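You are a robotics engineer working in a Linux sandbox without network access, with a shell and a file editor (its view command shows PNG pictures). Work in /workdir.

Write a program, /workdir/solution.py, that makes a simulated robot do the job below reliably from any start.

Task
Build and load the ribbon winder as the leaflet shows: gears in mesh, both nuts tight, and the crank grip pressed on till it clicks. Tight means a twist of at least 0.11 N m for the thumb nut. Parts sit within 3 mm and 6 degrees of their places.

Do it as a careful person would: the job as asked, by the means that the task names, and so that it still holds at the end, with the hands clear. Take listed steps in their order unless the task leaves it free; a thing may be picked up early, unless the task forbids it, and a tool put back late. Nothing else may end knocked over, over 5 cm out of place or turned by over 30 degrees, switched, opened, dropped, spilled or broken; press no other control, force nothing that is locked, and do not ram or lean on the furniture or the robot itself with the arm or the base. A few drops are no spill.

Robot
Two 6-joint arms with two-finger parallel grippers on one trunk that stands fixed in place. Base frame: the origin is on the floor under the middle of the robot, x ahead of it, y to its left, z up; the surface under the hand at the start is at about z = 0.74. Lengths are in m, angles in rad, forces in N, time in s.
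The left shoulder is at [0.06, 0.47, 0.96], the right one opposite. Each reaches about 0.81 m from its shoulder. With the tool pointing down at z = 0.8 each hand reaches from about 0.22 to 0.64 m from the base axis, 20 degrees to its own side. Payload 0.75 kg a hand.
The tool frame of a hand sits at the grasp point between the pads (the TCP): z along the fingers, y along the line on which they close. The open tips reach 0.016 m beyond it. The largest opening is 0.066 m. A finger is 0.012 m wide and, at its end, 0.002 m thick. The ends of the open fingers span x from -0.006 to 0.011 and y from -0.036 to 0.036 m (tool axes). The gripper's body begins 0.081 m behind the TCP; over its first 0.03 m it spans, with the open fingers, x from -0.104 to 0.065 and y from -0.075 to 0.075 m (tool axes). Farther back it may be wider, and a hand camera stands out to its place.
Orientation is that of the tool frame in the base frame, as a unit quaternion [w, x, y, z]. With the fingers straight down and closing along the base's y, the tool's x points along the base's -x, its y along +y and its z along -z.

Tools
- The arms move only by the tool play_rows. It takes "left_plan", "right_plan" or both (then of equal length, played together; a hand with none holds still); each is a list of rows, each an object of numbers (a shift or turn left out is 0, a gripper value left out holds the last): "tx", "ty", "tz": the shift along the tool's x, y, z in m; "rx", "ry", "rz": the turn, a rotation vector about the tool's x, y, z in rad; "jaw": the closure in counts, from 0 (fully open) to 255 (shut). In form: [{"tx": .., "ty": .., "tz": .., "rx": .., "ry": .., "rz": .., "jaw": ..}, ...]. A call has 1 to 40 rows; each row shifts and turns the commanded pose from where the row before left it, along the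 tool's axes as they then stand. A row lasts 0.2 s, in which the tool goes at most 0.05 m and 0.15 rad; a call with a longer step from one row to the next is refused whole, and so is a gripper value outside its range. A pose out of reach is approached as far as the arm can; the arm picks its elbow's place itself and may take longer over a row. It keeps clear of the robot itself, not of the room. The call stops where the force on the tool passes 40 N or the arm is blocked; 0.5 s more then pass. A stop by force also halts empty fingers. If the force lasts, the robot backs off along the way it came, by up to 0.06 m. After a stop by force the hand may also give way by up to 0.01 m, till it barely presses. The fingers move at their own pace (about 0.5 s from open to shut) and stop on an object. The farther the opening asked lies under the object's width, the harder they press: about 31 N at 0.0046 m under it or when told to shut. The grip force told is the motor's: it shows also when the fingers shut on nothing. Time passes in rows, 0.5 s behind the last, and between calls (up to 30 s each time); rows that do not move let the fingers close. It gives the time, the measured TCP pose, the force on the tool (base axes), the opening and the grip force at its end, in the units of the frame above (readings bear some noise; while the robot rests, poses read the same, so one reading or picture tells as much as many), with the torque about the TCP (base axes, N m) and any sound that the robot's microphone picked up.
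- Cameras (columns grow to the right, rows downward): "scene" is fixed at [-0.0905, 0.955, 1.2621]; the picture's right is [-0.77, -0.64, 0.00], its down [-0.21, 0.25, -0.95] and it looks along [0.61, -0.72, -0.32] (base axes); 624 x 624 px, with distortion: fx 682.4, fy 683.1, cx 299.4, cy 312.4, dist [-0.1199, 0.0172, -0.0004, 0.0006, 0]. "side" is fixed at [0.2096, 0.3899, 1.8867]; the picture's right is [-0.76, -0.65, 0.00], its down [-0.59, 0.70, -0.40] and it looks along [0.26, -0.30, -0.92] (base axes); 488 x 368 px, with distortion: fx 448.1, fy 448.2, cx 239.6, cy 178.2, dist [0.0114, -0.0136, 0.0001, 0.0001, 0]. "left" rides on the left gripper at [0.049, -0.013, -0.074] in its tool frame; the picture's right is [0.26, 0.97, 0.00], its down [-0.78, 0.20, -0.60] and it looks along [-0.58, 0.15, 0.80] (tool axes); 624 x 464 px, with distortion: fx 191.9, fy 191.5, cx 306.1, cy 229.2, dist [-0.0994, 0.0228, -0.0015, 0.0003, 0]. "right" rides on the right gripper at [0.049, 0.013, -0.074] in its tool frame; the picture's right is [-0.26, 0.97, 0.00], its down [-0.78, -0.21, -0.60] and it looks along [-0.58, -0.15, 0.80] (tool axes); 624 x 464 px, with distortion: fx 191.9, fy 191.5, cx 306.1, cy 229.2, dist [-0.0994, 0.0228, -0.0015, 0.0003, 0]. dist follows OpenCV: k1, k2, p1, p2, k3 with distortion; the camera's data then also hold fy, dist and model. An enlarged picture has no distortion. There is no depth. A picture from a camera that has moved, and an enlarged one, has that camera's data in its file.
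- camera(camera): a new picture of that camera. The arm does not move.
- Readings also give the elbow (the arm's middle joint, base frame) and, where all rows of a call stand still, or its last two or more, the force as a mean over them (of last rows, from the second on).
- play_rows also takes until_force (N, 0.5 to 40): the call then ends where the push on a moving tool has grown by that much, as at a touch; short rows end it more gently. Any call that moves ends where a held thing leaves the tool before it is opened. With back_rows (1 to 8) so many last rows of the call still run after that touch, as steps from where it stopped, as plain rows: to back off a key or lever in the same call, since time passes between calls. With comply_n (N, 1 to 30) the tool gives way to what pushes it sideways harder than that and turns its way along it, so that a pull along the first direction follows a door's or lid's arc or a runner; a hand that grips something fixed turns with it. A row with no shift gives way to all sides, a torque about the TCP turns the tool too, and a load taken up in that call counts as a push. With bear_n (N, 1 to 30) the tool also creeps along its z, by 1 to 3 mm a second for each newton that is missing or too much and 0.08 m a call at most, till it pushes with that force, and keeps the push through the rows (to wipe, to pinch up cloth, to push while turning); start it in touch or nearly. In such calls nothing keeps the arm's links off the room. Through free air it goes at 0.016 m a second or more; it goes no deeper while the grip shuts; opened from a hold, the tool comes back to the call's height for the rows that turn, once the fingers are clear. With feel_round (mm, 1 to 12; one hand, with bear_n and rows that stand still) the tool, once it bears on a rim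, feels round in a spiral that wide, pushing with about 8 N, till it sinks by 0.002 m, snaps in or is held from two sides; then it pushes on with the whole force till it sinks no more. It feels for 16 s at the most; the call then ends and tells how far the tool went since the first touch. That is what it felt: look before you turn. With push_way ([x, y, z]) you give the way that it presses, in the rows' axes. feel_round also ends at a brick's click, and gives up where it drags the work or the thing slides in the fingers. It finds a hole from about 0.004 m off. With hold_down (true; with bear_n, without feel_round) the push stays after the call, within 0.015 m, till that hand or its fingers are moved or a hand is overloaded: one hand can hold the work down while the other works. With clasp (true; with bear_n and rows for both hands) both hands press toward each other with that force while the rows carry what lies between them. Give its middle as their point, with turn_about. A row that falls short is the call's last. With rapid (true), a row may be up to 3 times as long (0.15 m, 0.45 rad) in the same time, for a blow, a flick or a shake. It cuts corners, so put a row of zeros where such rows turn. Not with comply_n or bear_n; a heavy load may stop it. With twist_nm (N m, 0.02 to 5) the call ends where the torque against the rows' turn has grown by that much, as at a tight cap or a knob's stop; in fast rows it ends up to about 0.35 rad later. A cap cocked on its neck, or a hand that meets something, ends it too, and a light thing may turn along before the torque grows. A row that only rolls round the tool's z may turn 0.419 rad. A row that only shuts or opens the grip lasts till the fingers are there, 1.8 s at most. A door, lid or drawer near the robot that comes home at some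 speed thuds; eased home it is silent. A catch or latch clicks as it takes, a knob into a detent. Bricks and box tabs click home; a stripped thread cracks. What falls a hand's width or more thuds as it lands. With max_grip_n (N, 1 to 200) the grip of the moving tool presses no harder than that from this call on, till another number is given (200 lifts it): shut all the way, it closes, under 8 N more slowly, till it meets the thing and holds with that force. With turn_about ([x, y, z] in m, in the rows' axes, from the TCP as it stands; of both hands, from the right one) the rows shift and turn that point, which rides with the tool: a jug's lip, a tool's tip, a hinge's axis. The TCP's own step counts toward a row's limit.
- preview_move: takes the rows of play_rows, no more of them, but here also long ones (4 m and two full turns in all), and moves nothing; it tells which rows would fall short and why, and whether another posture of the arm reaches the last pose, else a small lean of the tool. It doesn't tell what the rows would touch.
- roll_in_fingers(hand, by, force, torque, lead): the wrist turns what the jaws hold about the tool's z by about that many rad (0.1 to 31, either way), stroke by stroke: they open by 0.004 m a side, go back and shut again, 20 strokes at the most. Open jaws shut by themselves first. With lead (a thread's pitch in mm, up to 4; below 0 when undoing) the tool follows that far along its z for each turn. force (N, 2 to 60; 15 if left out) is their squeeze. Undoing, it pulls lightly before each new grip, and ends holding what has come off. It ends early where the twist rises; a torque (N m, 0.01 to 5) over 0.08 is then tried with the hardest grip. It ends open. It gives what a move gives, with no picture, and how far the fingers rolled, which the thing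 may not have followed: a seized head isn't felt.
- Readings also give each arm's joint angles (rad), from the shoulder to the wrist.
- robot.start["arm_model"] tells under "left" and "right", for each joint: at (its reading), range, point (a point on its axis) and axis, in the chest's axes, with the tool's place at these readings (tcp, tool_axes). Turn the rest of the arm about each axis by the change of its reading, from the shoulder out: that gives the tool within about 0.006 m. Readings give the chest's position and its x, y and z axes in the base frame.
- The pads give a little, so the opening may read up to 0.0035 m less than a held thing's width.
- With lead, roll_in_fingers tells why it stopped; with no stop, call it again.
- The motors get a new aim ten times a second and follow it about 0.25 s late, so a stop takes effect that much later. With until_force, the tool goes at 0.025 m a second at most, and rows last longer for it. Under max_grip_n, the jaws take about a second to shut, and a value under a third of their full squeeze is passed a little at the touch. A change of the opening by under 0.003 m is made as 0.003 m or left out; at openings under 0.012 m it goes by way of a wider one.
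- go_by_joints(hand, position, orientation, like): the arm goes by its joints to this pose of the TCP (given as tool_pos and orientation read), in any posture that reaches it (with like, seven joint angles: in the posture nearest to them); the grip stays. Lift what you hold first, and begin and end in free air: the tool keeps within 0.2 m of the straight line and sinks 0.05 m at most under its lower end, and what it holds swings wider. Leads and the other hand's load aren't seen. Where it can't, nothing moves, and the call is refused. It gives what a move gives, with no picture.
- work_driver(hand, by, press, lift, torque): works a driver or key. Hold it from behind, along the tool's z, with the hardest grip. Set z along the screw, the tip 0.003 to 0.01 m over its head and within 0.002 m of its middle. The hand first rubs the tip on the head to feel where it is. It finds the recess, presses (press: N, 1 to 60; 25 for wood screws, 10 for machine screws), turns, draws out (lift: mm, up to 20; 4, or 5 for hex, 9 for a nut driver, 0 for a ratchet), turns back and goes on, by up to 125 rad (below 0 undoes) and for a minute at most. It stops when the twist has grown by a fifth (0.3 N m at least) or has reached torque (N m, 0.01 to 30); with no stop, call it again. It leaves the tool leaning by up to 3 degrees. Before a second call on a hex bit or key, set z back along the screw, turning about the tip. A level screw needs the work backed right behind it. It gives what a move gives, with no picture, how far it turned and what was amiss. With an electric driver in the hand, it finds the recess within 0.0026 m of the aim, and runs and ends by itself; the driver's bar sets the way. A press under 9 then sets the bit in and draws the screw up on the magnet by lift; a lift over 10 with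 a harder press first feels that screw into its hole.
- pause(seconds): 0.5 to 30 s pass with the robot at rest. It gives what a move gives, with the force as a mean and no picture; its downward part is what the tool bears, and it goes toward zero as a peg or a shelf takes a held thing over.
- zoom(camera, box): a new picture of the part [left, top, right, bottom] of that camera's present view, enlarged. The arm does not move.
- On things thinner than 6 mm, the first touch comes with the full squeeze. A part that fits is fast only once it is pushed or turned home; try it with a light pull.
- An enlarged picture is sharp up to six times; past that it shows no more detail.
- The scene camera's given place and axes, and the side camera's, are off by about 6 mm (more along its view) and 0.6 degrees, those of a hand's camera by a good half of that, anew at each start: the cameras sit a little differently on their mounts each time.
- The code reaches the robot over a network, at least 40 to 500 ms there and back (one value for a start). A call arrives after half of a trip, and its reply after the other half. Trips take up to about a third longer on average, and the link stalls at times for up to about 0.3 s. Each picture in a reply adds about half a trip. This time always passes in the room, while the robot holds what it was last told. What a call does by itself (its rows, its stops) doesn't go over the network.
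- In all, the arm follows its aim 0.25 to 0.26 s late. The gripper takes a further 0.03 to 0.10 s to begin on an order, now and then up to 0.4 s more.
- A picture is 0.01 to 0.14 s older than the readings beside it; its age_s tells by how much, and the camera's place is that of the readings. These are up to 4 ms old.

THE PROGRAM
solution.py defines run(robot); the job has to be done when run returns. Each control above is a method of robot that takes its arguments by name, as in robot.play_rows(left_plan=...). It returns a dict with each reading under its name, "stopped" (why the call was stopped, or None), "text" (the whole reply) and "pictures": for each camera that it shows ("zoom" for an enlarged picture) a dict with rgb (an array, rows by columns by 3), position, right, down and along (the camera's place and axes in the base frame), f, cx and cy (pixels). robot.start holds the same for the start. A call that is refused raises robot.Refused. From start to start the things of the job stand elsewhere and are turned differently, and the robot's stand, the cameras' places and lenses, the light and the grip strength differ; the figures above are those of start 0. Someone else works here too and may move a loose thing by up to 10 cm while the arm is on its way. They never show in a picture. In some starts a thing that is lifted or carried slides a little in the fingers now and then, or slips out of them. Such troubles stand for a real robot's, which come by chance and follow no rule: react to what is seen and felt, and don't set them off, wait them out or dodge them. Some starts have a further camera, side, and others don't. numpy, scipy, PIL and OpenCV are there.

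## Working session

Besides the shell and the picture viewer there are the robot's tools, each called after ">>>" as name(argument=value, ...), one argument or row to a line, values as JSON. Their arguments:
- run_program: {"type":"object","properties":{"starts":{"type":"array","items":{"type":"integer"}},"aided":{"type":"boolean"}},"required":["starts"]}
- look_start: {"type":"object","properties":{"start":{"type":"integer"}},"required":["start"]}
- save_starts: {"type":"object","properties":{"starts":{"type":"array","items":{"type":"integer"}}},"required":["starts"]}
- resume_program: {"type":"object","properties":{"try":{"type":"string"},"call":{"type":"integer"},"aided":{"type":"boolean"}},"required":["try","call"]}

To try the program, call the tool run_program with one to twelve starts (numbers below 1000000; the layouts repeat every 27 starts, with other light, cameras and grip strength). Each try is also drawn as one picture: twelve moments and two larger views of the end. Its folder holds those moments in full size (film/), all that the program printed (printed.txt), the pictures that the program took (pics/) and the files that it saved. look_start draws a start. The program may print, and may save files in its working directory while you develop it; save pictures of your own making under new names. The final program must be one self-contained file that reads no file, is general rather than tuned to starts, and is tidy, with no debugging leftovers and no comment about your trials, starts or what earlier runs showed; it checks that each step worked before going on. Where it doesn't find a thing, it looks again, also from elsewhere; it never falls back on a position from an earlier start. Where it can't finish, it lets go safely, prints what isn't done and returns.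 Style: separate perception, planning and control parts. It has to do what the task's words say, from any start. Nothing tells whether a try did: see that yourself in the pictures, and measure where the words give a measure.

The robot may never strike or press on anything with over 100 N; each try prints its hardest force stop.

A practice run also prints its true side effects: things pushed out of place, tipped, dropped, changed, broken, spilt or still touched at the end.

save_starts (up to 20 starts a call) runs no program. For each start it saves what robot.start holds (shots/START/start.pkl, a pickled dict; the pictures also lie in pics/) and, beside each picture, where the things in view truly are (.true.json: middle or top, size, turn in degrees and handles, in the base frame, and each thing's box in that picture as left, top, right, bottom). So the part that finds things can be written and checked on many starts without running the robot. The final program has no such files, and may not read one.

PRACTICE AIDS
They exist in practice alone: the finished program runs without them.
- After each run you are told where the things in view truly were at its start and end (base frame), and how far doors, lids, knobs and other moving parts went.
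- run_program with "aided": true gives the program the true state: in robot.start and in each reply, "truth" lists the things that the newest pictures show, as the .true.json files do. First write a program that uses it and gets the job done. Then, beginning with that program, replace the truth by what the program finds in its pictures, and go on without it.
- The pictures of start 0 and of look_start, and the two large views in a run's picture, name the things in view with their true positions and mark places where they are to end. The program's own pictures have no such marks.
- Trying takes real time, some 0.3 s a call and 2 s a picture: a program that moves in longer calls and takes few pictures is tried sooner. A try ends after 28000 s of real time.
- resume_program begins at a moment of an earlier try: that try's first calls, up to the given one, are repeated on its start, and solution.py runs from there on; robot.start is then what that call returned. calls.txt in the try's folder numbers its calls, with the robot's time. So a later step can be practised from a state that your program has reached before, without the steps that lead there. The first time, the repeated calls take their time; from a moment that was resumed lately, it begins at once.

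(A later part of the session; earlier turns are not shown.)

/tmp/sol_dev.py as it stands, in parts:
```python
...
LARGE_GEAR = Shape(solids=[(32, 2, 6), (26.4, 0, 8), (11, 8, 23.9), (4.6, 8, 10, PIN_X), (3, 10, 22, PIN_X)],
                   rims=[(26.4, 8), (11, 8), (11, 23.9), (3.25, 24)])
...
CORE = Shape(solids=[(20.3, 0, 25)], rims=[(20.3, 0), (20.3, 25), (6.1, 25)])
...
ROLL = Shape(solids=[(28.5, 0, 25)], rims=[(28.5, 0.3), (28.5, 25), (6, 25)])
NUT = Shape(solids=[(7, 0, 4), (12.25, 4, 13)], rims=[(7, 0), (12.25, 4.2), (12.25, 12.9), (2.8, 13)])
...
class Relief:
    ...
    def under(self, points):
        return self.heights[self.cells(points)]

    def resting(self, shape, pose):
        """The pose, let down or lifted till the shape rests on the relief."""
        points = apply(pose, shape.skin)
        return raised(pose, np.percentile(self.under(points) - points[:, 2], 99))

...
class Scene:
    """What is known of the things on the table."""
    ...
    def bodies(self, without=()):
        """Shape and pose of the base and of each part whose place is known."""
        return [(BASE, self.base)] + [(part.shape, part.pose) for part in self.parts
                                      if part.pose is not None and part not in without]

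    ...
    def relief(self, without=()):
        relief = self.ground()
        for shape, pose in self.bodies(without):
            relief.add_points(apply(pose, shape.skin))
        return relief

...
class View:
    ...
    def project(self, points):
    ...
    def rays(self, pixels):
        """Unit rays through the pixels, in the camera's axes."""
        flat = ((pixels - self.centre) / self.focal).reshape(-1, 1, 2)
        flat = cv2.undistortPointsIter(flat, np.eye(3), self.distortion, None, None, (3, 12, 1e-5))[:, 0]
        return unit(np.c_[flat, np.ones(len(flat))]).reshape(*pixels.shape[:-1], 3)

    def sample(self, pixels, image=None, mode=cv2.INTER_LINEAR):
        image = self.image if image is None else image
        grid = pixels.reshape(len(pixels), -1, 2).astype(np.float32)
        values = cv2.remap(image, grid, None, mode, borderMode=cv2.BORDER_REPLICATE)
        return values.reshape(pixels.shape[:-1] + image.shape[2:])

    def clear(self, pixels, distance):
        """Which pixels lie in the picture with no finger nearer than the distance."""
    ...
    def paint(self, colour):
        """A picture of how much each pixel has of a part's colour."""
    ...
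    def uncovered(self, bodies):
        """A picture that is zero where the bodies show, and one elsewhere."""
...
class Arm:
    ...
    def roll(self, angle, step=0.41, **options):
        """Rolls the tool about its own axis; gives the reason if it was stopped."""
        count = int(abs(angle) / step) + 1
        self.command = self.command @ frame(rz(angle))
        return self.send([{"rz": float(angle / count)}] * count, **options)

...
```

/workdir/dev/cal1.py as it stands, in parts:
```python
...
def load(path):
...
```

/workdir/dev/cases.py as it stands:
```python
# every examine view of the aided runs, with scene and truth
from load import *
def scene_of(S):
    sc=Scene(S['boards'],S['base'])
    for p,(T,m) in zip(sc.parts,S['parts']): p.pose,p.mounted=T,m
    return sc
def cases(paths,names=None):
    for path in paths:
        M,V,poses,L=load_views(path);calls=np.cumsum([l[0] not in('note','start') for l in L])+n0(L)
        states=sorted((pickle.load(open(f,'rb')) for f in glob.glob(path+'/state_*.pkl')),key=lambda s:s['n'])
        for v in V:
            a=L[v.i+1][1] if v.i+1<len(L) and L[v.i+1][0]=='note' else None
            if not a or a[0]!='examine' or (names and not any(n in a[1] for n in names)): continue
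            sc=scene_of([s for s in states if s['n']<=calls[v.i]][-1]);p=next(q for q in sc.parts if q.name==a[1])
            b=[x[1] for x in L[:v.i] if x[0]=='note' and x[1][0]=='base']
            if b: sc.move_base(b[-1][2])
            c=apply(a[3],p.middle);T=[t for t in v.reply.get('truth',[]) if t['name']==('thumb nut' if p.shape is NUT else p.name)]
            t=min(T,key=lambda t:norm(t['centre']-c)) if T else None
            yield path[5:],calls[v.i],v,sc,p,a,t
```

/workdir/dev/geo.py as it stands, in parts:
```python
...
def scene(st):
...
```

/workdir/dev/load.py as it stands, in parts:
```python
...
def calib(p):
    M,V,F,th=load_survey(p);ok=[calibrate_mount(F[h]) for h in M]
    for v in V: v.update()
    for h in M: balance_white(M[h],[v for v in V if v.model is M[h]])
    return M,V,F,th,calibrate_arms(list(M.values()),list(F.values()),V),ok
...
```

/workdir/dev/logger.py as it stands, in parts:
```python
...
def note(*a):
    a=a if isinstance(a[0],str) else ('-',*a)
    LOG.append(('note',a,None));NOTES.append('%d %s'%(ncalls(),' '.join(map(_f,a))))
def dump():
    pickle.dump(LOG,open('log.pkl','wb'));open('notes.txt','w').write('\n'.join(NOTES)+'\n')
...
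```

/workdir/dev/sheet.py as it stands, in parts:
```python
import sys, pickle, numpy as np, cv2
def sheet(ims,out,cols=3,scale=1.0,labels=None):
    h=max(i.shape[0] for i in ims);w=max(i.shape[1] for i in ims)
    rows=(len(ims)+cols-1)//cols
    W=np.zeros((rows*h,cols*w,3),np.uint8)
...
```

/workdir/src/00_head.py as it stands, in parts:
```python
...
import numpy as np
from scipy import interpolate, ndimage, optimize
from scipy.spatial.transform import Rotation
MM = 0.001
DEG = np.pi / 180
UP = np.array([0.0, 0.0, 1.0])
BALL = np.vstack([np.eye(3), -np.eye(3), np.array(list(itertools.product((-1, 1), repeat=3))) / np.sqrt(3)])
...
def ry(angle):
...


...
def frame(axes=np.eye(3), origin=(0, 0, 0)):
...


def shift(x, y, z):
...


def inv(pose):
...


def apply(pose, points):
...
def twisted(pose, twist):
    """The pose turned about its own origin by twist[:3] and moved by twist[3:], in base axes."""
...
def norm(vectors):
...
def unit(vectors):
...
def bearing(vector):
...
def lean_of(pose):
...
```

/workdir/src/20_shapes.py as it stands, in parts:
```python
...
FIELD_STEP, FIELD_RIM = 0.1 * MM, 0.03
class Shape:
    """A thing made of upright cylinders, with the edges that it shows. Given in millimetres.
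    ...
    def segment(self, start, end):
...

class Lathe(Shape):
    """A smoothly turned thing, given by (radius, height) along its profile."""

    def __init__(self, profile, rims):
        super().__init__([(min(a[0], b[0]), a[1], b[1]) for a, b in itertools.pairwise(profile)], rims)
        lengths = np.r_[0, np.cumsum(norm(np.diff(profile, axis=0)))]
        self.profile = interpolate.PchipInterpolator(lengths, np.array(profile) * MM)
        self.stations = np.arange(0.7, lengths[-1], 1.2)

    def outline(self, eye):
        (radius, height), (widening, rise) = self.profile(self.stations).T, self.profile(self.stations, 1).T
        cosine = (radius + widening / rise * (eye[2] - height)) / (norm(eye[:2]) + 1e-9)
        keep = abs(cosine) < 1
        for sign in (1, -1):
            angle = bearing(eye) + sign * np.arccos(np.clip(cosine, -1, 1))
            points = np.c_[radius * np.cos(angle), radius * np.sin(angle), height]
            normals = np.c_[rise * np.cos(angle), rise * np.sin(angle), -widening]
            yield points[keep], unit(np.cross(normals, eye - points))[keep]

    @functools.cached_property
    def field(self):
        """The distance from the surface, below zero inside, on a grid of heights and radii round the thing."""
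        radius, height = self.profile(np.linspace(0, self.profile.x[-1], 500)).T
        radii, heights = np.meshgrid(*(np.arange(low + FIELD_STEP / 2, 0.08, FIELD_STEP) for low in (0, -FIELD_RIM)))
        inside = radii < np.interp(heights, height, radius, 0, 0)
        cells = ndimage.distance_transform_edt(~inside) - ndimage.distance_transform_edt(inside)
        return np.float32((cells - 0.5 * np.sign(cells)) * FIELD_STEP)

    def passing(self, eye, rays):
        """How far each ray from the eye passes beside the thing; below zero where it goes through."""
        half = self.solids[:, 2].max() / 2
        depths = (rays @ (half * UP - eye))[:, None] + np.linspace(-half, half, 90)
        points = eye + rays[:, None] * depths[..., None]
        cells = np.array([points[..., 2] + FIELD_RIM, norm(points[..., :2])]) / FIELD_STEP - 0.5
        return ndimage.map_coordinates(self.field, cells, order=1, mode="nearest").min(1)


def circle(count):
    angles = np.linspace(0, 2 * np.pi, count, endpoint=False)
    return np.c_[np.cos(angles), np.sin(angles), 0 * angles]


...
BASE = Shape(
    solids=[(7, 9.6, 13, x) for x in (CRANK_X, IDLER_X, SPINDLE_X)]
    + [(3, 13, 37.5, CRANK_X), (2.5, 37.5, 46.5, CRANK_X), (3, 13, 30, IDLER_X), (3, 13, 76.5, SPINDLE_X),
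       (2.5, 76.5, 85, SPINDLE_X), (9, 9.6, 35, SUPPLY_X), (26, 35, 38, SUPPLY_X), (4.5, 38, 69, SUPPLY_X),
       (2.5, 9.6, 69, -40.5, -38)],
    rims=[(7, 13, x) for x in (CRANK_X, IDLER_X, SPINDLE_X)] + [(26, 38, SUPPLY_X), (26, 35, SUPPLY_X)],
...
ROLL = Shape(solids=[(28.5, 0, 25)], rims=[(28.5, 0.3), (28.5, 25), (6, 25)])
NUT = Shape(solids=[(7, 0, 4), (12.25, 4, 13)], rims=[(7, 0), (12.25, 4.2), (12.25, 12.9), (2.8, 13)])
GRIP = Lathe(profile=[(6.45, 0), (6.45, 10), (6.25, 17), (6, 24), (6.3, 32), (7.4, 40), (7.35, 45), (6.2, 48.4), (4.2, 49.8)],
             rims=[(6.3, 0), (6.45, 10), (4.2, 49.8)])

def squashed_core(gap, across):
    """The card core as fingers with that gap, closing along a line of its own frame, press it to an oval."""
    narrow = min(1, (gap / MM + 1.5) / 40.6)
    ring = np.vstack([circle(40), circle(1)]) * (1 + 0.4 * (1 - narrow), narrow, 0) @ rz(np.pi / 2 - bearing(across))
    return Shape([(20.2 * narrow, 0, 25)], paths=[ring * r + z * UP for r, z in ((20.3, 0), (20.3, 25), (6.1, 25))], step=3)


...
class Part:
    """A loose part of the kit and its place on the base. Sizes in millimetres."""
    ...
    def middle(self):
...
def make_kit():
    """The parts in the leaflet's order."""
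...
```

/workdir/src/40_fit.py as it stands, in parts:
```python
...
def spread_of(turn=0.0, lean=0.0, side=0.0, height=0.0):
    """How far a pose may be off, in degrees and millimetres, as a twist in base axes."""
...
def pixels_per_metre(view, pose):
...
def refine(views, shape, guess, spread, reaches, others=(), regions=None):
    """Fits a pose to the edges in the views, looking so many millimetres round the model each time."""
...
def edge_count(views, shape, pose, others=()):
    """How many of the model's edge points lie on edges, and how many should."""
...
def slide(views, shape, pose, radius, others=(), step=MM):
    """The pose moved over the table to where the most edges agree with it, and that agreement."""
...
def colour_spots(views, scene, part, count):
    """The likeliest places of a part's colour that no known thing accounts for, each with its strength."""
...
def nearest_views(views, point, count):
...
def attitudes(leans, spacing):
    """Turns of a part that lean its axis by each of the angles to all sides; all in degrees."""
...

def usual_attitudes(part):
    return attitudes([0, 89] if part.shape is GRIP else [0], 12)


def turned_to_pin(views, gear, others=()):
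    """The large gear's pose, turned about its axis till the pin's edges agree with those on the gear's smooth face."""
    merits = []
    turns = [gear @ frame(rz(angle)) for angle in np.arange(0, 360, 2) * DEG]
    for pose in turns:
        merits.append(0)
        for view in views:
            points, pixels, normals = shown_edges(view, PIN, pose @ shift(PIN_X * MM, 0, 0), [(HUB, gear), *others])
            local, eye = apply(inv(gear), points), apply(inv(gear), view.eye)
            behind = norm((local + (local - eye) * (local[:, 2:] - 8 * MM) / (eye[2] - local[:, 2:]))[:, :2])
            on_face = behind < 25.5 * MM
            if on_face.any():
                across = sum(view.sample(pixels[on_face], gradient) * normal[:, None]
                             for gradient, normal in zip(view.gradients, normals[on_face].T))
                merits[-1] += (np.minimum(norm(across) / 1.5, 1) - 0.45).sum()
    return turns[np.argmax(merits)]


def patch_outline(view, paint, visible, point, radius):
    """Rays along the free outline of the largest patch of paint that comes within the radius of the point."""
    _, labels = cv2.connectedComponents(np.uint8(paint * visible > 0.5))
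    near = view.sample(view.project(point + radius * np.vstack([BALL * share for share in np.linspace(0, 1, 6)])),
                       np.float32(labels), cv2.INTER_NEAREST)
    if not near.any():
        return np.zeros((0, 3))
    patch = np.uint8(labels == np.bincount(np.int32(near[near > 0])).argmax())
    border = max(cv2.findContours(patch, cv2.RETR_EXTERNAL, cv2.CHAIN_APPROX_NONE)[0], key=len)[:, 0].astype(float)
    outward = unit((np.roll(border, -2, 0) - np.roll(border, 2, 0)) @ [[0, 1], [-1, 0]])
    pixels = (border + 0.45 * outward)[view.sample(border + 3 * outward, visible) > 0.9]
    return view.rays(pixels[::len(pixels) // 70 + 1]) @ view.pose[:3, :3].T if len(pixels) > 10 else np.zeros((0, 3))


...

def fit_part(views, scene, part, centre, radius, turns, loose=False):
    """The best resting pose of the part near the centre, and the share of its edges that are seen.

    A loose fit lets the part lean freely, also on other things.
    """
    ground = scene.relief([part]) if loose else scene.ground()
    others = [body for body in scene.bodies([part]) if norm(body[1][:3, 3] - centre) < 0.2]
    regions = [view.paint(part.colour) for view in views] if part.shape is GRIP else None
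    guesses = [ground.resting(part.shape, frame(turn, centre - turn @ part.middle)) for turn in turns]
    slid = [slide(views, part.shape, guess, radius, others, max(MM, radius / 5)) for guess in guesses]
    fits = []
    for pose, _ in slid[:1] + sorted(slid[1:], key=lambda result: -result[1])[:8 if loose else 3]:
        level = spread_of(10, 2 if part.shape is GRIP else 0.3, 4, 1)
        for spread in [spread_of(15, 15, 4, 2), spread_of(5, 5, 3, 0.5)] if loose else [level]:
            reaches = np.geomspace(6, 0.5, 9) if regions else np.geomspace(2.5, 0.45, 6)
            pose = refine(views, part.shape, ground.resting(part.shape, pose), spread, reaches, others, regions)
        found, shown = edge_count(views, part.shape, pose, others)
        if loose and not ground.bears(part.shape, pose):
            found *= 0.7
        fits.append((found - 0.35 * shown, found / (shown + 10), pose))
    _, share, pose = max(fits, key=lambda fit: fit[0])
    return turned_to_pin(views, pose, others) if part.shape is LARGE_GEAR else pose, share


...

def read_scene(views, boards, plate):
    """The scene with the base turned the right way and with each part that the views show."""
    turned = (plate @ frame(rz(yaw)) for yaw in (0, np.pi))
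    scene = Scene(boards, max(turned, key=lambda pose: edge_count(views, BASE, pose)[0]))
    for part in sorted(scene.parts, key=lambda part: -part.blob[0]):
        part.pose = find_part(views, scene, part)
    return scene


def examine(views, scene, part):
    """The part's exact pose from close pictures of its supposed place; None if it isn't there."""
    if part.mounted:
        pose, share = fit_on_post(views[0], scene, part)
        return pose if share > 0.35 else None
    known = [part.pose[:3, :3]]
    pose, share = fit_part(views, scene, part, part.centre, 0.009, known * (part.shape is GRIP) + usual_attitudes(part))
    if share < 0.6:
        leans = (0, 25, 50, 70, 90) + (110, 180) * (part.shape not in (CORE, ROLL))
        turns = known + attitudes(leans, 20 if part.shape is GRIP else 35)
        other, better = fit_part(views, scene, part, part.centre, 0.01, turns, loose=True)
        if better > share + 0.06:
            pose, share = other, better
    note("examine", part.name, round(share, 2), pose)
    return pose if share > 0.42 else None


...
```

```bash
cd /workdir; python - <<'E'
p='src/20_shapes.py';s=open(p).read()
a=s.index('class Lathe');b=s.index('def circle(')
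s=s[:a]+'''class Lathe(Shape):
    """A smoothly turned thing, given by (radius, height) along its profile."""

    def __init__(self, profile, rims):
        super().__init__([(min(a[0], b[0]), a[1], b[1]) for a, b in itertools.pairwise(profile)], rims)
        self.profile = np.array(profile) * MM

    def outline(self, eye):
        pieces = [self.segment(start, end) for start, end in itertools.pairwise(self.profile)]
        (radius, height), (widening, rise) = (np.vstack(column).T for column in zip(*pieces))
        cosine = (radius + widening / rise * (eye[2] - height)) / (norm(eye[:2]) + 1e-9)
        keep = abs(cosine) < 1
        for sign in (1, -1):
            angle = bearing(eye) + sign * np.arccos(np.clip(cosine, -1, 1))
            points = np.c_[radius * np.cos(angle), radius * np.sin(angle), height]
            normals = np.c_[rise * np.cos(angle), rise * np.sin(angle), -widening]
            yield points[keep], unit(np.cross(normals, eye - points))[keep]

    @functools.cached_property
    def field(self):
        """The distance from the surface, below zero inside, on a grid of heights and radii round the thing."""
        radii, heights = np.meshgrid(*(np.arange(low + FIELD_STEP / 2, 0.08, FIELD_STEP) for low in (0, -FIELD_RIM)))
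        inside = radii < np.interp(heights, self.profile[:, 1], self.profile[:, 0], 0, 0)
        cells = ndimage.distance_transform_edt(~inside) - ndimage.distance_transform_edt(inside)
        return (cells - 0.5 * np.sign(cells)) * FIELD_STEP

    def passing(self, eye, rays):
        """How far each ray from the eye passes beside the thing; below zero where it goes through."""
        half = self.profile[-1, 1] / 2
        depths = (rays @ (half * UP - eye))[:, None] + np.linspace(-half, half, 90)
        points = eye + rays[:, None] * depths[..., None]
        cells = np.array([points[..., 2] + FIELD_RIM, norm(points[..., :2])]) / FIELD_STEP - 0.5
        return ndimage.map_coordinates(self.field, cells, order=1, mode="nearest").min(1)


'''+s[b:]
a=s.index('GRIP = Lathe');b=s.index('def squashed_core')
s=s[:a]+'''GRIP = Lathe(profile=[(6.5, 0), (6.5, 11), (6, 30), (7.5, 40), (7.5, 47.2), (7.1, 48.5), (6.3, 49.3), (5, 49.8)],
             rims=[(6.5, 0), (6.5, 10.8), (5, 49.8)])


'''+s[b:]
s=s.replace("Shape(solids=[(7, 0, 4), (12.25, 4, 13)], rims=[(7, 0), (12.25, 4.2), (12.25, 12.9), (2.8, 13)])","Shape(solids=[(7, 0, 4), (12.15, 4, 13)], rims=[(7, 0), (12.15, 4.2), (12.15, 12.9), (2.8, 13)])")
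open(p,'w').write(s)
p='src/00_head.py';s=open(p).read()
s=s.replace("from scipy import interpolate, ndimage, optimize","from scipy import ndimage, optimize");open(p,'w').write(s)
p='src/40_fit.py';s=open(p).read()
a=s.index('def patch_outline');b=s.index('def fit_part(')
s=s[:a]+'''class Patch:
    """The largest patch of a part's colour that a view shows within a radius of a point."""

    def __init__(self, view, colour, others, point, radius):
        self.view, self.rays = view, np.zeros((0, 3))
        self.tolerance = max(0.25 * MM, 0.6 / pixels_per_metre(view, shift(*point)))
        pixels = np.dstack(np.meshgrid(*(np.arange(0.0, size) for size in view.size)))
        free = np.float32(view.uncovered(others) * view.clear(pixels, 1))
        labels = np.float32(cv2.connectedComponents(np.uint8(view.paint(colour) * free > 0.5))[1])
        ball = point + radius * np.vstack([BALL * share for share in np.linspace(0, 1, 9)])
        near = np.int32(view.sample(view.project(ball), labels, cv2.INTER_NEAREST))
        if near.any():
            patch = np.uint8(labels == np.bincount(near[near > 0]).argmax())
            border = max(cv2.findContours(patch, cv2.RETR_EXTERNAL, cv2.CHAIN_APPROX_NONE)[0], key=len)[:, 0]
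            self.room = cv2.fillPoly(1 - free, [border], 1)
            outward = unit((np.roll(border, -2, 0) - np.roll(border, 2, 0)) @ [[0, 1], [-1, 0]])
            edge = (border + outward * view.focal[0] / 430)[view.sample(border + 3 * outward, free) > 0.9]
            if len(edge) > 10:
                self.rays = view.rays(edge[::len(edge) // 70 + 1]) @ view.pose[:3, :3].T

    def misses(self, shape, pose):
        """How far the patch's outline lies from the shape's, in tolerances."""
        return shape.passing(apply(inv(pose), self.view.eye), self.rays @ pose[:3, :3]) / self.tolerance

    def agreement(self, shape, pose):
        """From 0 to 1, how well the shape fills the patch and stays inside it."""
        inside = self.view.sample(self.view.project(apply(pose, shape.skin)), self.room).mean()
        return np.exp(-0.5 * self.misses(shape, pose) ** 2).mean() * inside


def fit_silhouette(views, scene, part, centre, radius):
    """The resting pose in which a turned part's silhouette is its patch of colour, and how well they agree."""
    ground, shape, centred = scene.relief([part]), part.shape, shift(*-part.middle)
    others = [body for body in scene.bodies([part]) if body[0] is not BASE]
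    patches = [Patch(view, part.colour, others, centre, radius) for view in views]
    patches = [patch for patch in patches if len(patch.rays)]
    if not patches:
        return shift(*centre), 0
    skin = shape.skin[::5]
    halves = skin[:, 2] < part.middle[2], skin[:, 2] >= part.middle[2]

    def errors(twist, start):
        pose = twisted(start, twist) @ centred
        points = apply(pose, skin)
        air = (points[:, 2] - ground.under(points)) / (0.7 * MM)
        return np.hstack([patch.misses(shape, pose) for patch in patches] + [air[half].min() for half in halves])

    eye, sight = patches[0].view.eye, patches[0].rays.mean(0)
    middles = [eye + sight * (scene.table + height * MM - eye[2]) / sight[2] for height in (7, 14, 21, 28)]
    starts = [frame(turn, middle) for turn in attitudes((0, 65, 89, 115), 30) for middle in middles]
    starts = sorted(starts, key=lambda start: np.minimum(abs(errors(np.zeros(6), start)), 12).sum())[:3]
    fits = []
    for start in starts + [start @ frame(ry(np.pi)) for start in starts]:
        twist = np.zeros(6)
        for loss, scale in (("soft_l1", 3), ("cauchy", 1.5)):
            twist = optimize.least_squares(errors, twist, args=(start,), loss=loss, f_scale=scale, max_nfev=12,
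                                           x_scale=spread_of(1, 1, 0.4, 0.4)).x
        pose = twisted(start, twist) @ centred
        fits.append((pose, np.mean([patch.agreement(shape, pose) for patch in patches])))
    return max(fits, key=lambda fit: fit[1])


'''+s[b:]
open(p,'w').write(s)
E
cat > dev/t.py <<'E'
from cases import *
K=pickle.load(open('/tmp/gripcases.pkl','rb'))
ims=[];lab=[];R=[]
for path,n,v,sc,p,a,t in K:
    sc.parts=[Part(q.name,k.shape,q.colour,q.blob,q.pinch,q.post,q.squeeze,q.pose,q.mounted) for q,k in zip(sc.parts,make_kit())];p=sc.parts[7]
    t0=time.time();pose,s=fit_silhouette([v],sc,p,apply(a[3],p.middle),.02)
    print(path,n,'%.2f'%s,(apply(pose,p.middle)-t['centre'])/MM,'az %.0f lean %.1f'%(bearing(pose[:3,2])/DEG,lean_of(pose)/DEG),t['yaw'],t['tilt'],'air %.1f'%((pose-sc.ground().resting(GRIP,pose))[2,3]/MM),'edges %.2f'%np.divide(*edge_count([v],GRIP,pose)),'%.1fs'%(time.time()-t0))
E
python dev/t.py
```

```text
034_start0 444 0.90 [-0.71 -0.16 -2.74] az 157 lean 88.8 -113.0 89 air -0.8 edges 0.82 1.7s
035_start2 432 0.84 [ 1.55 -6.11 -3.33] az 91 lean 107.6 96.0 109 air -0.7 edges 0.60 1.1s
035_start2 449 0.85 [ 0.75 -6.75 -3.27] az 91 lean 108.0 96.0 109 air -0.8 edges 0.62 1.1s
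035_start2 466 0.83 [ 1.29 -6.55 -3.74] az 92 lean 107.3 96.0 109 air -1.1 edges 0.61 1.6s
035_start2 483 0.85 [ 1.01 -6.71 -3.62] az 91 lean 107.8 96.0 109 air -1.1 edges 0.66 1.5s
035_start2 616 0.83 [ 0.68 -6.71 -3.68] az 91 lean 107.4 96.0 109 air -1.1 edges 0.62 1.6s
035_start2 650 0.79 [ 1.15 -6.5  -3.45] az 89 lean 107.9 96.0 109 air -0.9 edges 0.77 1.3s
035_start3 57 0.87 [-0.04  0.83 -1.97] az -3 lean 88.5 83.0 89 air -0.7 edges 0.82 0.8s
035_start3 435 0.89 [-0.39  0.76 -1.29] az 90 lean 89.6 172.0 89 air -0.0 edges 0.82 0.8s
035_start3 457 0.90 [ 0.83  0.32 -2.27] az 120 lean 89.0 38.0 89 air -1.0 edges 0.75 0.8s
035_start4 412 0.87 [-0.22  4.5  -2.95] az 55 lean 88.2 152.0 89 air -0.6 edges 0.78 0.8s
035_start4 463 0.75 [ 2.83  5.01 -4.89] az 57 lean 85.9 152.0 89 air -3.2 edges 0.54 0.8s
035_start4 504 0.71 [ 2.5   6.16 -4.75] az 55 lean 86.7 152.0 89 air -2.8 edges 0.68 0.8s
035_start4 521 0.78 [ 2.07  4.76 -4.74] az 56 lean 86.6 152.0 89 air -2.8 edges 0.63 0.8s
035_start4 572 0.88 [-0.45  4.32 -2.88] az 55 lean 88.7 152.0 89 air -0.6 edges 0.75 0.8s
035_start4 705 0.75 [ 1.45  5.8  -4.31] az 55 lean 87.4 152.0 89 air -2.1 edges 0.75 0.8s
035_start5 34 0.80 [ 2.75 -3.29 -0.18] az -21 lean 86.7 -119.0 89 air -3.7 edges 0.74 0.8s
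035_start5 417 0.86 [ 0.62 -1.25  1.07] az -59 lean 88.4 -157.0 89 air -2.1 edges 0.85 0.7s
035_start5 443 0.90 [-0.83 -0.85  2.84] az -60 lean 89.0 39.0 89 air -0.3 edges 0.88 0.8s
```

```bash
cd /workdir; python - <<'E'
p='src/40_fit.py';s=open(p).read()
s=s.replace('''    def errors(twist, start):
        pose = twisted(start, twist) @ centred
        points = apply(pose, skin)
        air = (points[:, 2] - ground.under(points)) / (0.7 * MM)
        return np.hstack([patch.misses(shape, pose) for patch in patches] + [air[half].min() for half in halves])
''','''    def errors(twist, start, weights=(1, 1)):
        pose = twisted(start, twist) @ centred
        points = apply(pose, skin)
        first, second = ((points[half, 2] - ground.under(points[half])).min() / MM for half in halves)
        propped = (first - second) * (abs(pose[2, 2]) < 0.85)
        return np.hstack([patch.misses(shape, pose) for patch in patches]
                         + [np.repeat([min(first, second), propped], weights)])
''')
s=s.replace('''        for loss, scale in (("soft_l1", 3), ("cauchy", 1.5)):
            twist = optimize.least_squares(errors, twist, args=(start,), loss=loss, f_scale=scale, max_nfev=12,
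                                           x_scale=spread_of(1, 1, 0.4, 0.4)).x''','''        for loss, scale, weights in (("soft_l1", 3, (2, 2)), ("cauchy", 1.5, (4, 20))):
            twist = optimize.least_squares(errors, twist, args=(start, weights), loss=loss, f_scale=scale,
                                           x_scale=spread_of(1, 1, 0.4, 0.4), max_nfev=12).x''')
open(p,'w').write(s)
E
python dev/t.py
```

```text
034_start0 444 0.90 [-0.7  -0.17 -2.65] az 157 lean 88.3 -113.0 89 air -0.8 edges 0.83 1.6s
035_start2 432 0.84 [ 1.49 -6.15 -3.27] az 91 lean 107.6 96.0 109 air -0.7 edges 0.59 1.4s
035_start2 449 0.85 [ 1.   -6.6  -3.48] az 90 lean 108.3 96.0 109 air -1.0 edges 0.67 1.3s
035_start2 466 0.82 [ 0.8  -6.64 -3.37] az 90 lean 107.9 96.0 109 air -0.9 edges 0.66 1.2s
035_start2 483 0.85 [ 0.85 -6.77 -3.48] az 90 lean 108.0 96.0 109 air -1.1 edges 0.67 1.3s
035_start2 616 0.81 [ 0.31 -6.74 -3.35] az 90 lean 108.0 96.0 109 air -0.9 edges 0.67 1.0s
035_start2 650 0.78 [ 1.   -6.52 -3.27] az 89 lean 108.1 96.0 109 air -0.8 edges 0.76 0.9s
035_start3 57 0.88 [-0.03  0.83 -1.98] az -3 lean 88.5 83.0 89 air -0.7 edges 0.82 0.8s
035_start3 435 0.89 [-0.42  0.76 -1.24] az 90 lean 89.2 172.0 89 air 0.1 edges 0.83 0.8s
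035_start3 457 0.90 [ 0.82  0.31 -2.22] az 120 lean 88.7 38.0 89 air -0.9 edges 0.76 0.8s
035_start4 412 0.87 [-0.28  4.46 -2.88] az 55 lean 88.4 152.0 89 air -0.6 edges 0.78 1.4s
035_start4 463 0.72 [ 1.5   4.59 -3.93] az 56 lean 87.4 152.0 89 air -1.7 edges 0.66 1.4s
035_start4 504 0.64 [ 1.34  5.26 -3.75] az 55 lean 88.1 152.0 89 air -1.4 edges 0.79 1.4s
035_start4 521 0.76 [ 1.2   4.49 -4.1 ] az 55 lean 87.6 152.0 89 air -1.9 edges 0.66 1.0s
035_start4 572 0.87 [-0.45  4.32 -2.87] az 55 lean 88.7 152.0 89 air -0.6 edges 0.75 1.4s
035_start4 705 0.73 [ 1.14  5.54 -4.03] az 55 lean 87.7 152.0 89 air -1.7 edges 0.78 1.4s
035_start5 34 0.77 [ 2.   -2.86  0.42] az -21 lean 87.6 -119.0 89 air -2.8 edges 0.80 1.4s
035_start5 417 0.86 [ 0.57 -1.26  1.15] az -59 lean 88.3 -157.0 89 air -2.0 edges 0.85 0.8s
035_start5 443 0.90 [-0.83 -0.84  2.87] az -60 lean 88.8 39.0 89 air -0.3 edges 0.88 0.9s
```

```bash
cd /workdir; python - <<'E'
p='src/40_fit.py';s=open(p).read()
a=s.index('def fit_part(');b=s.index('def read_scene')
s=s[:a]+'''def fit_edges(views, scene, part, centre, radius, turns, loose=False):
    """The best resting pose of the part near the centre, and the share of its edges that are seen.

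    A loose fit lets the part lean freely, also on other things.
    """
    ground = scene.relief([part]) if loose else scene.ground()
    others = [body for body in scene.bodies([part]) if norm(body[1][:3, 3] - centre) < 0.2]
    guesses = [ground.resting(part.shape, frame(turn, centre - turn @ part.middle)) for turn in turns]
    slid = sorted((slide(views, part.shape, guess, radius, others, max(MM, radius / 6)) for guess in guesses),
                  key=lambda result: -result[1])
    fits = []
    for pose, _ in slid[:12]:
        if loose:
            for spread, reach in ((spread_of(15, 15, 4, 3), 4), (spread_of(5, 5, 3, 3), 2)):
                pose = refine(views, part.shape, pose, spread, np.geomspace(reach, 0.45, 7), others)
        else:
            pose = refine(views, part.shape, ground.resting(part.shape, pose), spread_of(10, 0.3, 4, 1),
                          np.geomspace(2.5, 0.45, 6), others)
        found, shown = edge_count(views, part.shape, pose, others)
        fits.append((found - 0.35 * shown, found / (shown + 10), pose))
    _, share, pose = max(fits, key=lambda fit: fit[0])
    return turned_to_pin(views, pose, others) if part.shape is LARGE_GEAR else pose, share


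def fit_part(views, scene, part, centre, radius, enough):
    """The part's pose near the centre and how well it fits; leaning poses are tried if flat ones are not good enough."""
    if part.shape is GRIP:
        return fit_silhouette(views, scene, part, centre, radius + 0.005)
    flipped = [] if part.shape in (CORE, ROLL) else [180]
    pose, share = fit_edges(views, scene, part, centre, radius, attitudes([0] + flipped * (part.shape is NUT), 1))
    if share < enough:
        leans = [0, 25, 50, 70, 90] + [110, 130, 155, 180] * len(flipped)
        other, better = fit_edges(views, scene, part, centre, radius, attitudes(leans, 28), loose=True)
        if better > share + 0.06:
            return other, better
    return pose, share


def find_part(views, scene, part):
    """Searches the views for a part; gives its rough pose, or None."""
    best = (0.55, None)
    for enough in (0, 0.55):
        for spot, strength in colour_spots(views, scene, part, 4 if enough == 0 else 2):
            near = nearest_views(views, spot, 3)
            if near and strength > 0.04:
                pose, share = fit_part(near, scene, part, spot, 0.008, enough)
                best = max(best, (min(strength, 0.35) + share, pose), key=lambda found: found[0])
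                if share > 0.55:
                    return best[1]
        if best[1] is not None:
            break
    return best[1]


'''+s[b:]
a=s.index('    known = [part.pose[:3, :3]]');b=s.index('    note("examine"')
s=s[:a]+'''    pose, share = fit_part(views, scene, part, part.centre, 0.009, 0.6)
'''+s[b:]
a=s.index('def usual_attitudes');b=s.index('def turned_to_pin')
s=s[:a]+s[b:]
open(p,'w').write(s)
E
cat > dev/t.py <<'E'
from cases import *
C=list(cases(sorted(glob.glob('runs/035_start*')+glob.glob('runs/034_start0'))))
C=[c for c in C if c[4].shape is not GRIP]
pickle.dump(C,open('/tmp/cases.pkl','wb'))
for path,n,v,sc,p,a,t in C:
    if t is None: continue
    prior=apply(a[3],p.middle)+np.random.randn(3)*[.003,.003,0]
    if p.shape is NUT:
        for q in sc.parts:
            if q.shape is NUT and q is not p and q.pose is not None and norm(q.centre-prior)<.015: q.pose=None
    t0=time.time();pose,s=fit_part([v],sc,p,prior,.009,.6)
    print(path[4:],n,p.name[-6:],'%.2f>%.2f'%(a[2],s),(apply(pose,p.middle)-t['centre'])/MM,'az %.0f lean %.0f/%s'%(bearing(pose[:3,2])/DEG,lean_of(pose)/DEG,t.get('tilt')),'air %.1f'%((pose-sc.ground().resting(p.shape,pose))[2,3]/MM),'%.1fs'%(time.time()-t0))
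E
python dev/t.py | awk '{ if ($0 ~ /nut/ || $0 !~ />0.[6-9]/) print }' | cut -c1-110
```

```text
start0 60 e gear 0.07>0.10 [43.93  2.2  11.41] az -60 lean 110/0 air -0.1 1.3s
start0 77 e gear 0.52>0.52 [-0.89  0.28 -0.98] az -43 lean 0/0 air 0.8 1.5s
start0 170 y core 0.58>0.58 [-1.26 -0.1  -0.61] az 151 lean 0/0 air 0.6 0.8s
start0 200 flange 0.59>0.59 [-1.29 -0.22 -0.99] az -5 lean 0/0 air 0.7 0.9s
start0 231 le nut 0.65>0.67 [-0.66  0.02 -2.3 ] az -91 lean 0/0 air -1.0 0.1s
start0 319 nk nut 0.59>0.58 [-1.89 -1.1  -3.01] az 129 lean 0/0 air -0.7 1.1s
start0 343 nk nut 0.58>0.71 [-0.5  -0.57 -5.2 ] az 42 lean 3/0 air -3.2 1.3s
start2 62 e gear 0.59>0.59 [-4.43 -7.87 -1.29] az -1 lean 0/0 air 0.7 2.0s
start2 162 y core 0.51>0.51 [ 3.59 -7.23 -2.34] az -47 lean 0/0 air -1.0 1.1s
start2 193 flange 0.58>0.59 [ 4.19 -7.7  -1.87] az 10 lean 0/0 air -0.0 1.2s
start2 229 le nut 0.70>0.72 [-3.11 -6.73 -1.65] az 118 lean 0/0 air -0.1 0.1s
start2 342 nk nut 0.69>0.70 [-4.02 -5.85 -3.  ] az -77 lean 0/0 air -0.5 0.1s
start3 33 le nut 0.65>0.64 [-0.18  0.   -1.96] az -30 lean 0/0 air -0.3 0.1s
start3 213 y core 0.58>0.58 [-0.99  0.3  -1.16] az 180 lean 0/0 air -0.5 1.0s
start3 275 le nut 0.69>0.65 [ 0.28  1.62 -2.59] az 106 lean 0/0 air -0.9 0.1s
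start3 354 nk nut 0.71>0.73 [-0.06  0.99 -0.5 ] az -148 lean 0/0 air 0.2 0.1s
start4 57 e gear 0.59>0.57 [-0.13  3.13 -1.03] az 66 lean 0/0 air 1.2 2.1s
start4 111 pindle 0.07>0.06 [-83.83   2.48  -1.73] az 12 lean 0/0 air -0.0 1.3s
start4 193 flange 0.58>0.58 [-5.43  4.15 -2.34] az 1 lean 0/0 air -0.3 1.2s
start4 223 le nut 0.70>0.69 [ 0.7   2.29 -2.15] az -94 lean 0/0 air -0.4 0.1s
start4 304 nk nut 0.69>0.69 [ 0.36  3.73 -2.37] az -166 lean 0/0 air -0.7 0.1s
start4 327 nk nut 0.66>0.60 [ 0.23  1.29 -3.94] az 2 lean 0/0 air -1.2 0.1s
start5 73 e gear 0.10>0.09 [63.93 27.92 10.83] az -36 lean 130/0 air 1.8 1.7s
start5 258 le nut 0.71>0.70 [-1.32 -2.62  3.24] az 168 lean 0/0 air -0.5 0.1s
start5 331 nk nut 0.67>0.66 [-0.16 -1.62  3.19] az -178 lean 0/0 air -0.6 0.1s
start6 225 le nut 0.66>0.65 [-3.8   0.44  0.24] az -106 lean 0/0 air -0.7 0.1s
start6 333 le nut 0.61>0.70 [-4.52 -0.48 -0.  ] az 42 lean 180/180 air -1.0 0.1s
start6 340 le nut 0.54>0.60 [-4.35 -0.32 -0.08] az 40 lean 180/180 air -1.1 0.1s
start6 347 le nut 0.55>0.68 [-4.69 -0.63  0.46] az 9 lean 180/180 air -0.5 0.1s
start6 354 le nut 0.57>0.65 [-4.39 -0.33  0.07] az 26 lean 180/180 air -0.9 0.1s
start7 64 e gear 0.52>0.52 [-4.33 -4.3   1.75] az -3 lean 0/0 air 0.5 1.8s
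start7 229 le nut 0.68>0.68 [-3.37 -4.37  1.49] az -134 lean 0/0 air -0.2 0.1s
start7 313 nk nut 0.29>0.44 [-8.78 -8.34 12.36] az 177 lean 129/56 air 3.2 1.1s
start7 330 nk nut 0.34>0.68 [-3.74 -5.63  0.41] az -4 lean 54/56 air -2.0 1.0s
start7 347 nk nut 0.30>0.68 [-3.41 -5.56  0.36] az -4 lean 54/56 air -1.7 1.2s
start7 364 nk nut 0.33>0.67 [-3.78 -5.5   0.64] az -4 lean 54/56 air -1.8 1.1s
start7 381 nk nut 0.47>0.69 [-3.6  -5.71  0.78] az -4 lean 54/56 air -1.6 1.1s
start7 388 nk nut 0.60>0.65 [-3.79 -5.38  0.59] az -4 lean 55/56 air -1.6 1.1s
start7 395 nk nut 0.58>0.68 [-3.83 -5.46  0.52] az -4 lean 55/56 air -1.8 1.2s
start7 402 nk nut 0.58>0.68 [-3.74 -5.68  0.71] az -4 lean 55/56 air -1.6 1.1s
start7 409 nk nut 0.38>0.69 [-4.28 -5.55  0.66] az -4 lean 55/56 air -2.5 1.2s
start7 426 nk nut 0.37>0.52 [-6.95 -3.86  4.94] az -2 lean 51/56 air -2.3 1.1s
start7 443 nk nut 0.41>0.69 [-3.67 -5.63  0.84] az -4 lean 54/56 air -1.5 1.1s
start7 460 nk nut 0.41>0.50 [-9.33 -7.86  8.86] az -2 lean 49/56 air -0.4 1.1s
```

```bash
cd /workdir; python - <<'E'
p='src/40_fit.py';s=open(p).read()
s=s.replace('''    guesses = [ground.resting(part.shape, frame(turn, centre - turn @ part.middle)) for turn in turns]
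''','''    guesses = [ground.resting(part.shape, frame(turn, centre - turn @ part.middle)) for turn in turns]
    if loose:
        sight = (centre - views[0].eye) / (centre - views[0].eye)[2] - UP
        guesses = [shift(*sight * (apply(guess, part.middle) - centre)[2]) @ guess for guess in guesses]
''')
s=s.replace('''            for spread, reach in ((spread_of(15, 15, 4, 3), 4), (spread_of(5, 5, 3, 3), 2)):''','''            for spread, reach in ((spread_of(15, 15, 8, 8), 4), (spread_of(5, 5, 4, 4), 2)):''')
s=s.replace("fit_edges(views, scene, part, centre, radius, attitudes(leans, 28), loose=True)","fit_edges(views, scene, part, centre, 1.3 * radius, attitudes(leans, 28), loose=True)")
open(p,'w').write(s)
E
cat > dev/t.py <<'E'
from cases import *
C=pickle.load(open('/tmp/cases.pkl','rb'))
def fresh(sc): sc.parts=[Part(q.name,k.shape,q.colour,q.blob,q.pinch,q.post,q.squeeze,q.pose,q.mounted) for q,k in zip(sc.parts,make_kit())]
np.random.seed(1)
for path,n,v,sc,p,a,t in C:
    if t is None or 'start7' not in path or n<300: continue
    i=sc.parts.index(p);fresh(sc);p=sc.parts[i];out=[]
    for k in range(4):
        prior=t['centre']+np.array([-.0037,-.0055,.0005])+np.random.randn(3)*[.004,.004,.004]
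        pose,s=fit_part([v],sc,p,prior,.009,.6)
        out.append('%.2f d%.0f l%.0f'%(s,norm(apply(pose,p.middle)-t['centre']-[-.0037,-.0055,.0005])/MM,lean_of(pose)/DEG))
    print(path[4:],n,' | '.join(out))
E
python dev/t.py
```

```text
start7 313 0.67 d1 l53 | 0.49 d14 l128 | 0.67 d1 l53 | 0.67 d1 l53
start7 330 0.68 d0 l54 | 0.51 d11 l127 | 0.68 d0 l54 | 0.68 d0 l54
start7 347 0.68 d0 l54 | 0.68 d0 l54 | 0.68 d0 l54 | 0.68 d0 l54
start7 364 0.46 d12 l48 | 0.68 d0 l54 | 0.67 d0 l54 | 0.68 d0 l54
start7 381 0.68 d0 l54 | 0.69 d0 l54 | 0.68 d0 l54 | 0.68 d0 l54
start7 388 0.65 d0 l55 | 0.67 d0 l55 | 0.65 d0 l55 | 0.61 d7 l125
start7 395 0.68 d0 l55 | 0.69 d0 l55 | 0.67 d0 l55 | 0.67 d0 l55
start7 402 0.68 d0 l55 | 0.68 d0 l55 | 0.68 d0 l55 | 0.68 d0 l55
start7 409 0.69 d1 l55 | 0.69 d1 l55 | 0.69 d1 l55 | 0.69 d1 l55
start7 426 0.67 d1 l53 | 0.67 d1 l53 | 0.52 d4 l127 | 0.41 d11 l47
start7 443 0.69 d0 l54 | 0.69 d0 l54 | 0.68 d0 l54 | 0.69 d0 l54
start7 460 0.65 d1 l56 | 0.60 d4 l126 | 0.65 d1 l56 | 0.65 d1 l56
```

```bash
cd /workdir; python - <<'E'
p='src/40_fit.py';s=open(p).read()
s=s.replace('''        other, better = fit_edges(views, scene, part, centre, 1.3 * radius, attitudes(leans, 28), loose=True)
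        if better''','''        fits = []
        for _ in range(2):
            fits.append(fit_edges(views, scene, part, centre, 1.3 * radius, attitudes(leans, 28), loose=True))
            centre = apply(fits[-1][0], part.middle)
        other, better = max(fits, key=lambda fit: fit[1])
        if better''')
open(p,'w').write(s)
E
python dev/t.py
cat > dev/surv.py <<'E'
# read_scene on all stored surveys against truth
from load import *
import json
def truth_of(k):
    T={}
    for f in glob.glob('shots/%d/pics/*.true.json'%k):
        d=json.load(open(f));d=d if isinstance(d,list) else d.get('things',d)
        for t in d: T[(t['name'],tuple(t['centre']))]=t
    return list(T.values())
if __name__=='__main__':
  S={}
  for path in sys.argv[1:]:
    k=int(path.split('start')[1])
    try: M,V,F,th,poses,ok=calib(path)
    except Exception as e: print(path,e);continue
    t0=time.time();sc=read_scene(V,poses[:2],poses[2]);T=truth_of(k%27);out=[];S[k]=(poses,sc.base,[p.pose for p in sc.parts])
    for p in sc.parts:
        if p.pose is None: out.append(p.name[-4:]+' NONE');continue
        t=min((t for t in T if t['name']==('thumb nut' if p.shape is NUT else p.name)),key=lambda t:norm(t['centre']-p.centre),default=None)
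        if t is None: out.append('?');continue
        d=norm(t['centre']-p.centre)/MM;out.append('%.0f'%d+(' l%.0f/%s'%(lean_of(p.pose)/DEG,t.get('tilt')) if p.shape is GRIP or lean_of(p.pose)>.1 or t.get('tilt') else '')+(' az%.0f'%(bearing(p.pose[:3,2])/DEG) if p.shape is GRIP else ''))
    print(path[5:],'%.0fs'%(time.time()-t0),' | '.join(out))
  pickle.dump(S,open('/tmp/scenes.pkl','wb'))
E
python dev/surv.py runs/007_* runs/005_start6 runs/006_start13
```

```text
start7 313 0.67 d1 l53 | 0.67 d1 l53 | 0.67 d1 l53 | 0.67 d1 l53
start7 330 0.68 d0 l54 | 0.59 d4 l53 | 0.68 d0 l54 | 0.68 d0 l54
start7 347 0.68 d0 l54 | 0.68 d0 l54 | 0.68 d0 l54 | 0.68 d0 l54
start7 364 0.54 d12 l127 | 0.68 d0 l54 | 0.68 d0 l54 | 0.68 d0 l54
start7 381 0.68 d0 l54 | 0.69 d0 l54 | 0.68 d0 l54 | 0.69 d0 l54
start7 388 0.65 d0 l55 | 0.67 d0 l55 | 0.65 d0 l55 | 0.61 d7 l125
start7 395 0.69 d0 l55 | 0.69 d0 l55 | 0.68 d0 l55 | 0.67 d0 l55
start7 402 0.69 d0 l55 | 0.68 d0 l55 | 0.68 d0 l55 | 0.68 d0 l55
start7 409 0.69 d1 l55 | 0.69 d1 l55 | 0.69 d1 l55 | 0.69 d1 l55
start7 426 0.67 d1 l53 | 0.67 d1 l53 | 0.66 d1 l53 | 0.51 d4 l127
start7 443 0.69 d0 l54 | 0.69 d0 l54 | 0.69 d0 l54 | 0.69 d0 l54
start7 460 0.65 d1 l56 | 0.65 d1 l56 | 0.65 d1 l56 | 0.65 d1 l56
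007_start0 18s 2 | 2 | 2 | 2 | 3 | 3 | 2 | 2 l88/89 az-20 | 3
007_start1 15s 6 | 6 | 5 | 5 | 4 | 6 | 5 | 8 l88/89 az-142 | 4
007_start10 11s 3 | 3 | 4 | 3 | 4 | 3 | 9 l180/38 | 7 l89/89 az29 | 5
007_start2 19s 9 | 8 | 8 | 8 | 9 | 8 | 9 | 9 l110/110 az85 | 10
007_start3 16s 2 | 1 | 2 | 1 | 2 | 1 | 1 | 3 l88/89 az176 | 2
007_start4 15s 5 | 5 | 6 | 6 | 8 | 4 | 5 | 6 l87/89 az-126 | 6
007_start5 13s 5 | 5 | 5 | 4 | 5 | 5 | 5 | 4 l88/89 az158 | 4
007_start7 11s 8 | 8 | 8 | 7 | 9 | 7 | 13 l180/56 | 6 l89/89 az-94 | 8
007_start8 15s 5 | 5 | 6 | 6 | 6 | 4 | 4 | 4 l89/88 az-120 | 6
007_start9 10s 7 | 6 | 11 | 11 | 13 | 6 | 7 | 6 l88/89 az177 | 12
runs/005_start6 'scene'
runs/006_start13 'scene'
```

```bash
cd /workdir; cat > dev/t.py <<'E'
from surv import *
S=pickle.load(open('/tmp/scenes.pkl','rb'))
for k in (0,3,4,5,2):
    M,V,F,th,poses,ok=calib('runs/007_start%d'%k);sc=Scene(poses[:2],S[k][1]);p=sc.parts[7];c=apply(S[k][2][7],p.middle);out=[]
    near=nearest_views(V,c,3)
    for vs in (near[:1],near[1:2],near[2:],near):
        pose,s=fit_silhouette(vs,sc,p,c,.012);out.append('az%.0f %.2f air%.1f e%.2f d%.0f'%(bearing(pose[:3,2])/DEG,s,(pose-sc.ground().resting(GRIP,pose))[2,3]/MM,np.divide(*edge_count(vs,GRIP,pose)),norm(vs[0].eye-c)/MM))
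    print(k,' | '.join(out))
E
python dev/t.py
```

```text
0 az158 0.70 air-0.2 e0.62 d320 | az157 0.26 air-0.1 e0.29 d337 | az-30 0.30 air-0.2 e0.38 d355 | az-20 0.37 air-0.2 e0.34 d320
3 az176 0.47 air-0.3 e0.53 d294 | az175 0.37 air-0.1 e0.47 d322 | az177 0.48 air-0.3 e0.58 d330 | az176 0.43 air-0.9 e0.57 d294
4 az-125 0.53 air-0.2 e0.56 d335 | az-134 0.33 air-0.2 e0.56 d361 | az57 0.46 air-0.3 e0.29 d400 | az-125 0.30 air0.2 e0.53 d335
5 az159 0.56 air-0.5 e0.51 d269 | az162 0.34 air-0.4 e0.43 d307 | az161 0.37 air-0.5 e0.55 d322 | az158 0.36 air-0.7 e0.61 d269
2 az87 0.58 air0.2 e0.51 d358 | az94 0.29 air0.3 e0.47 d393 | az-99 0.52 air0.5 e0.39 d447 | az85 0.43 air0.3 e0.55 d358
```

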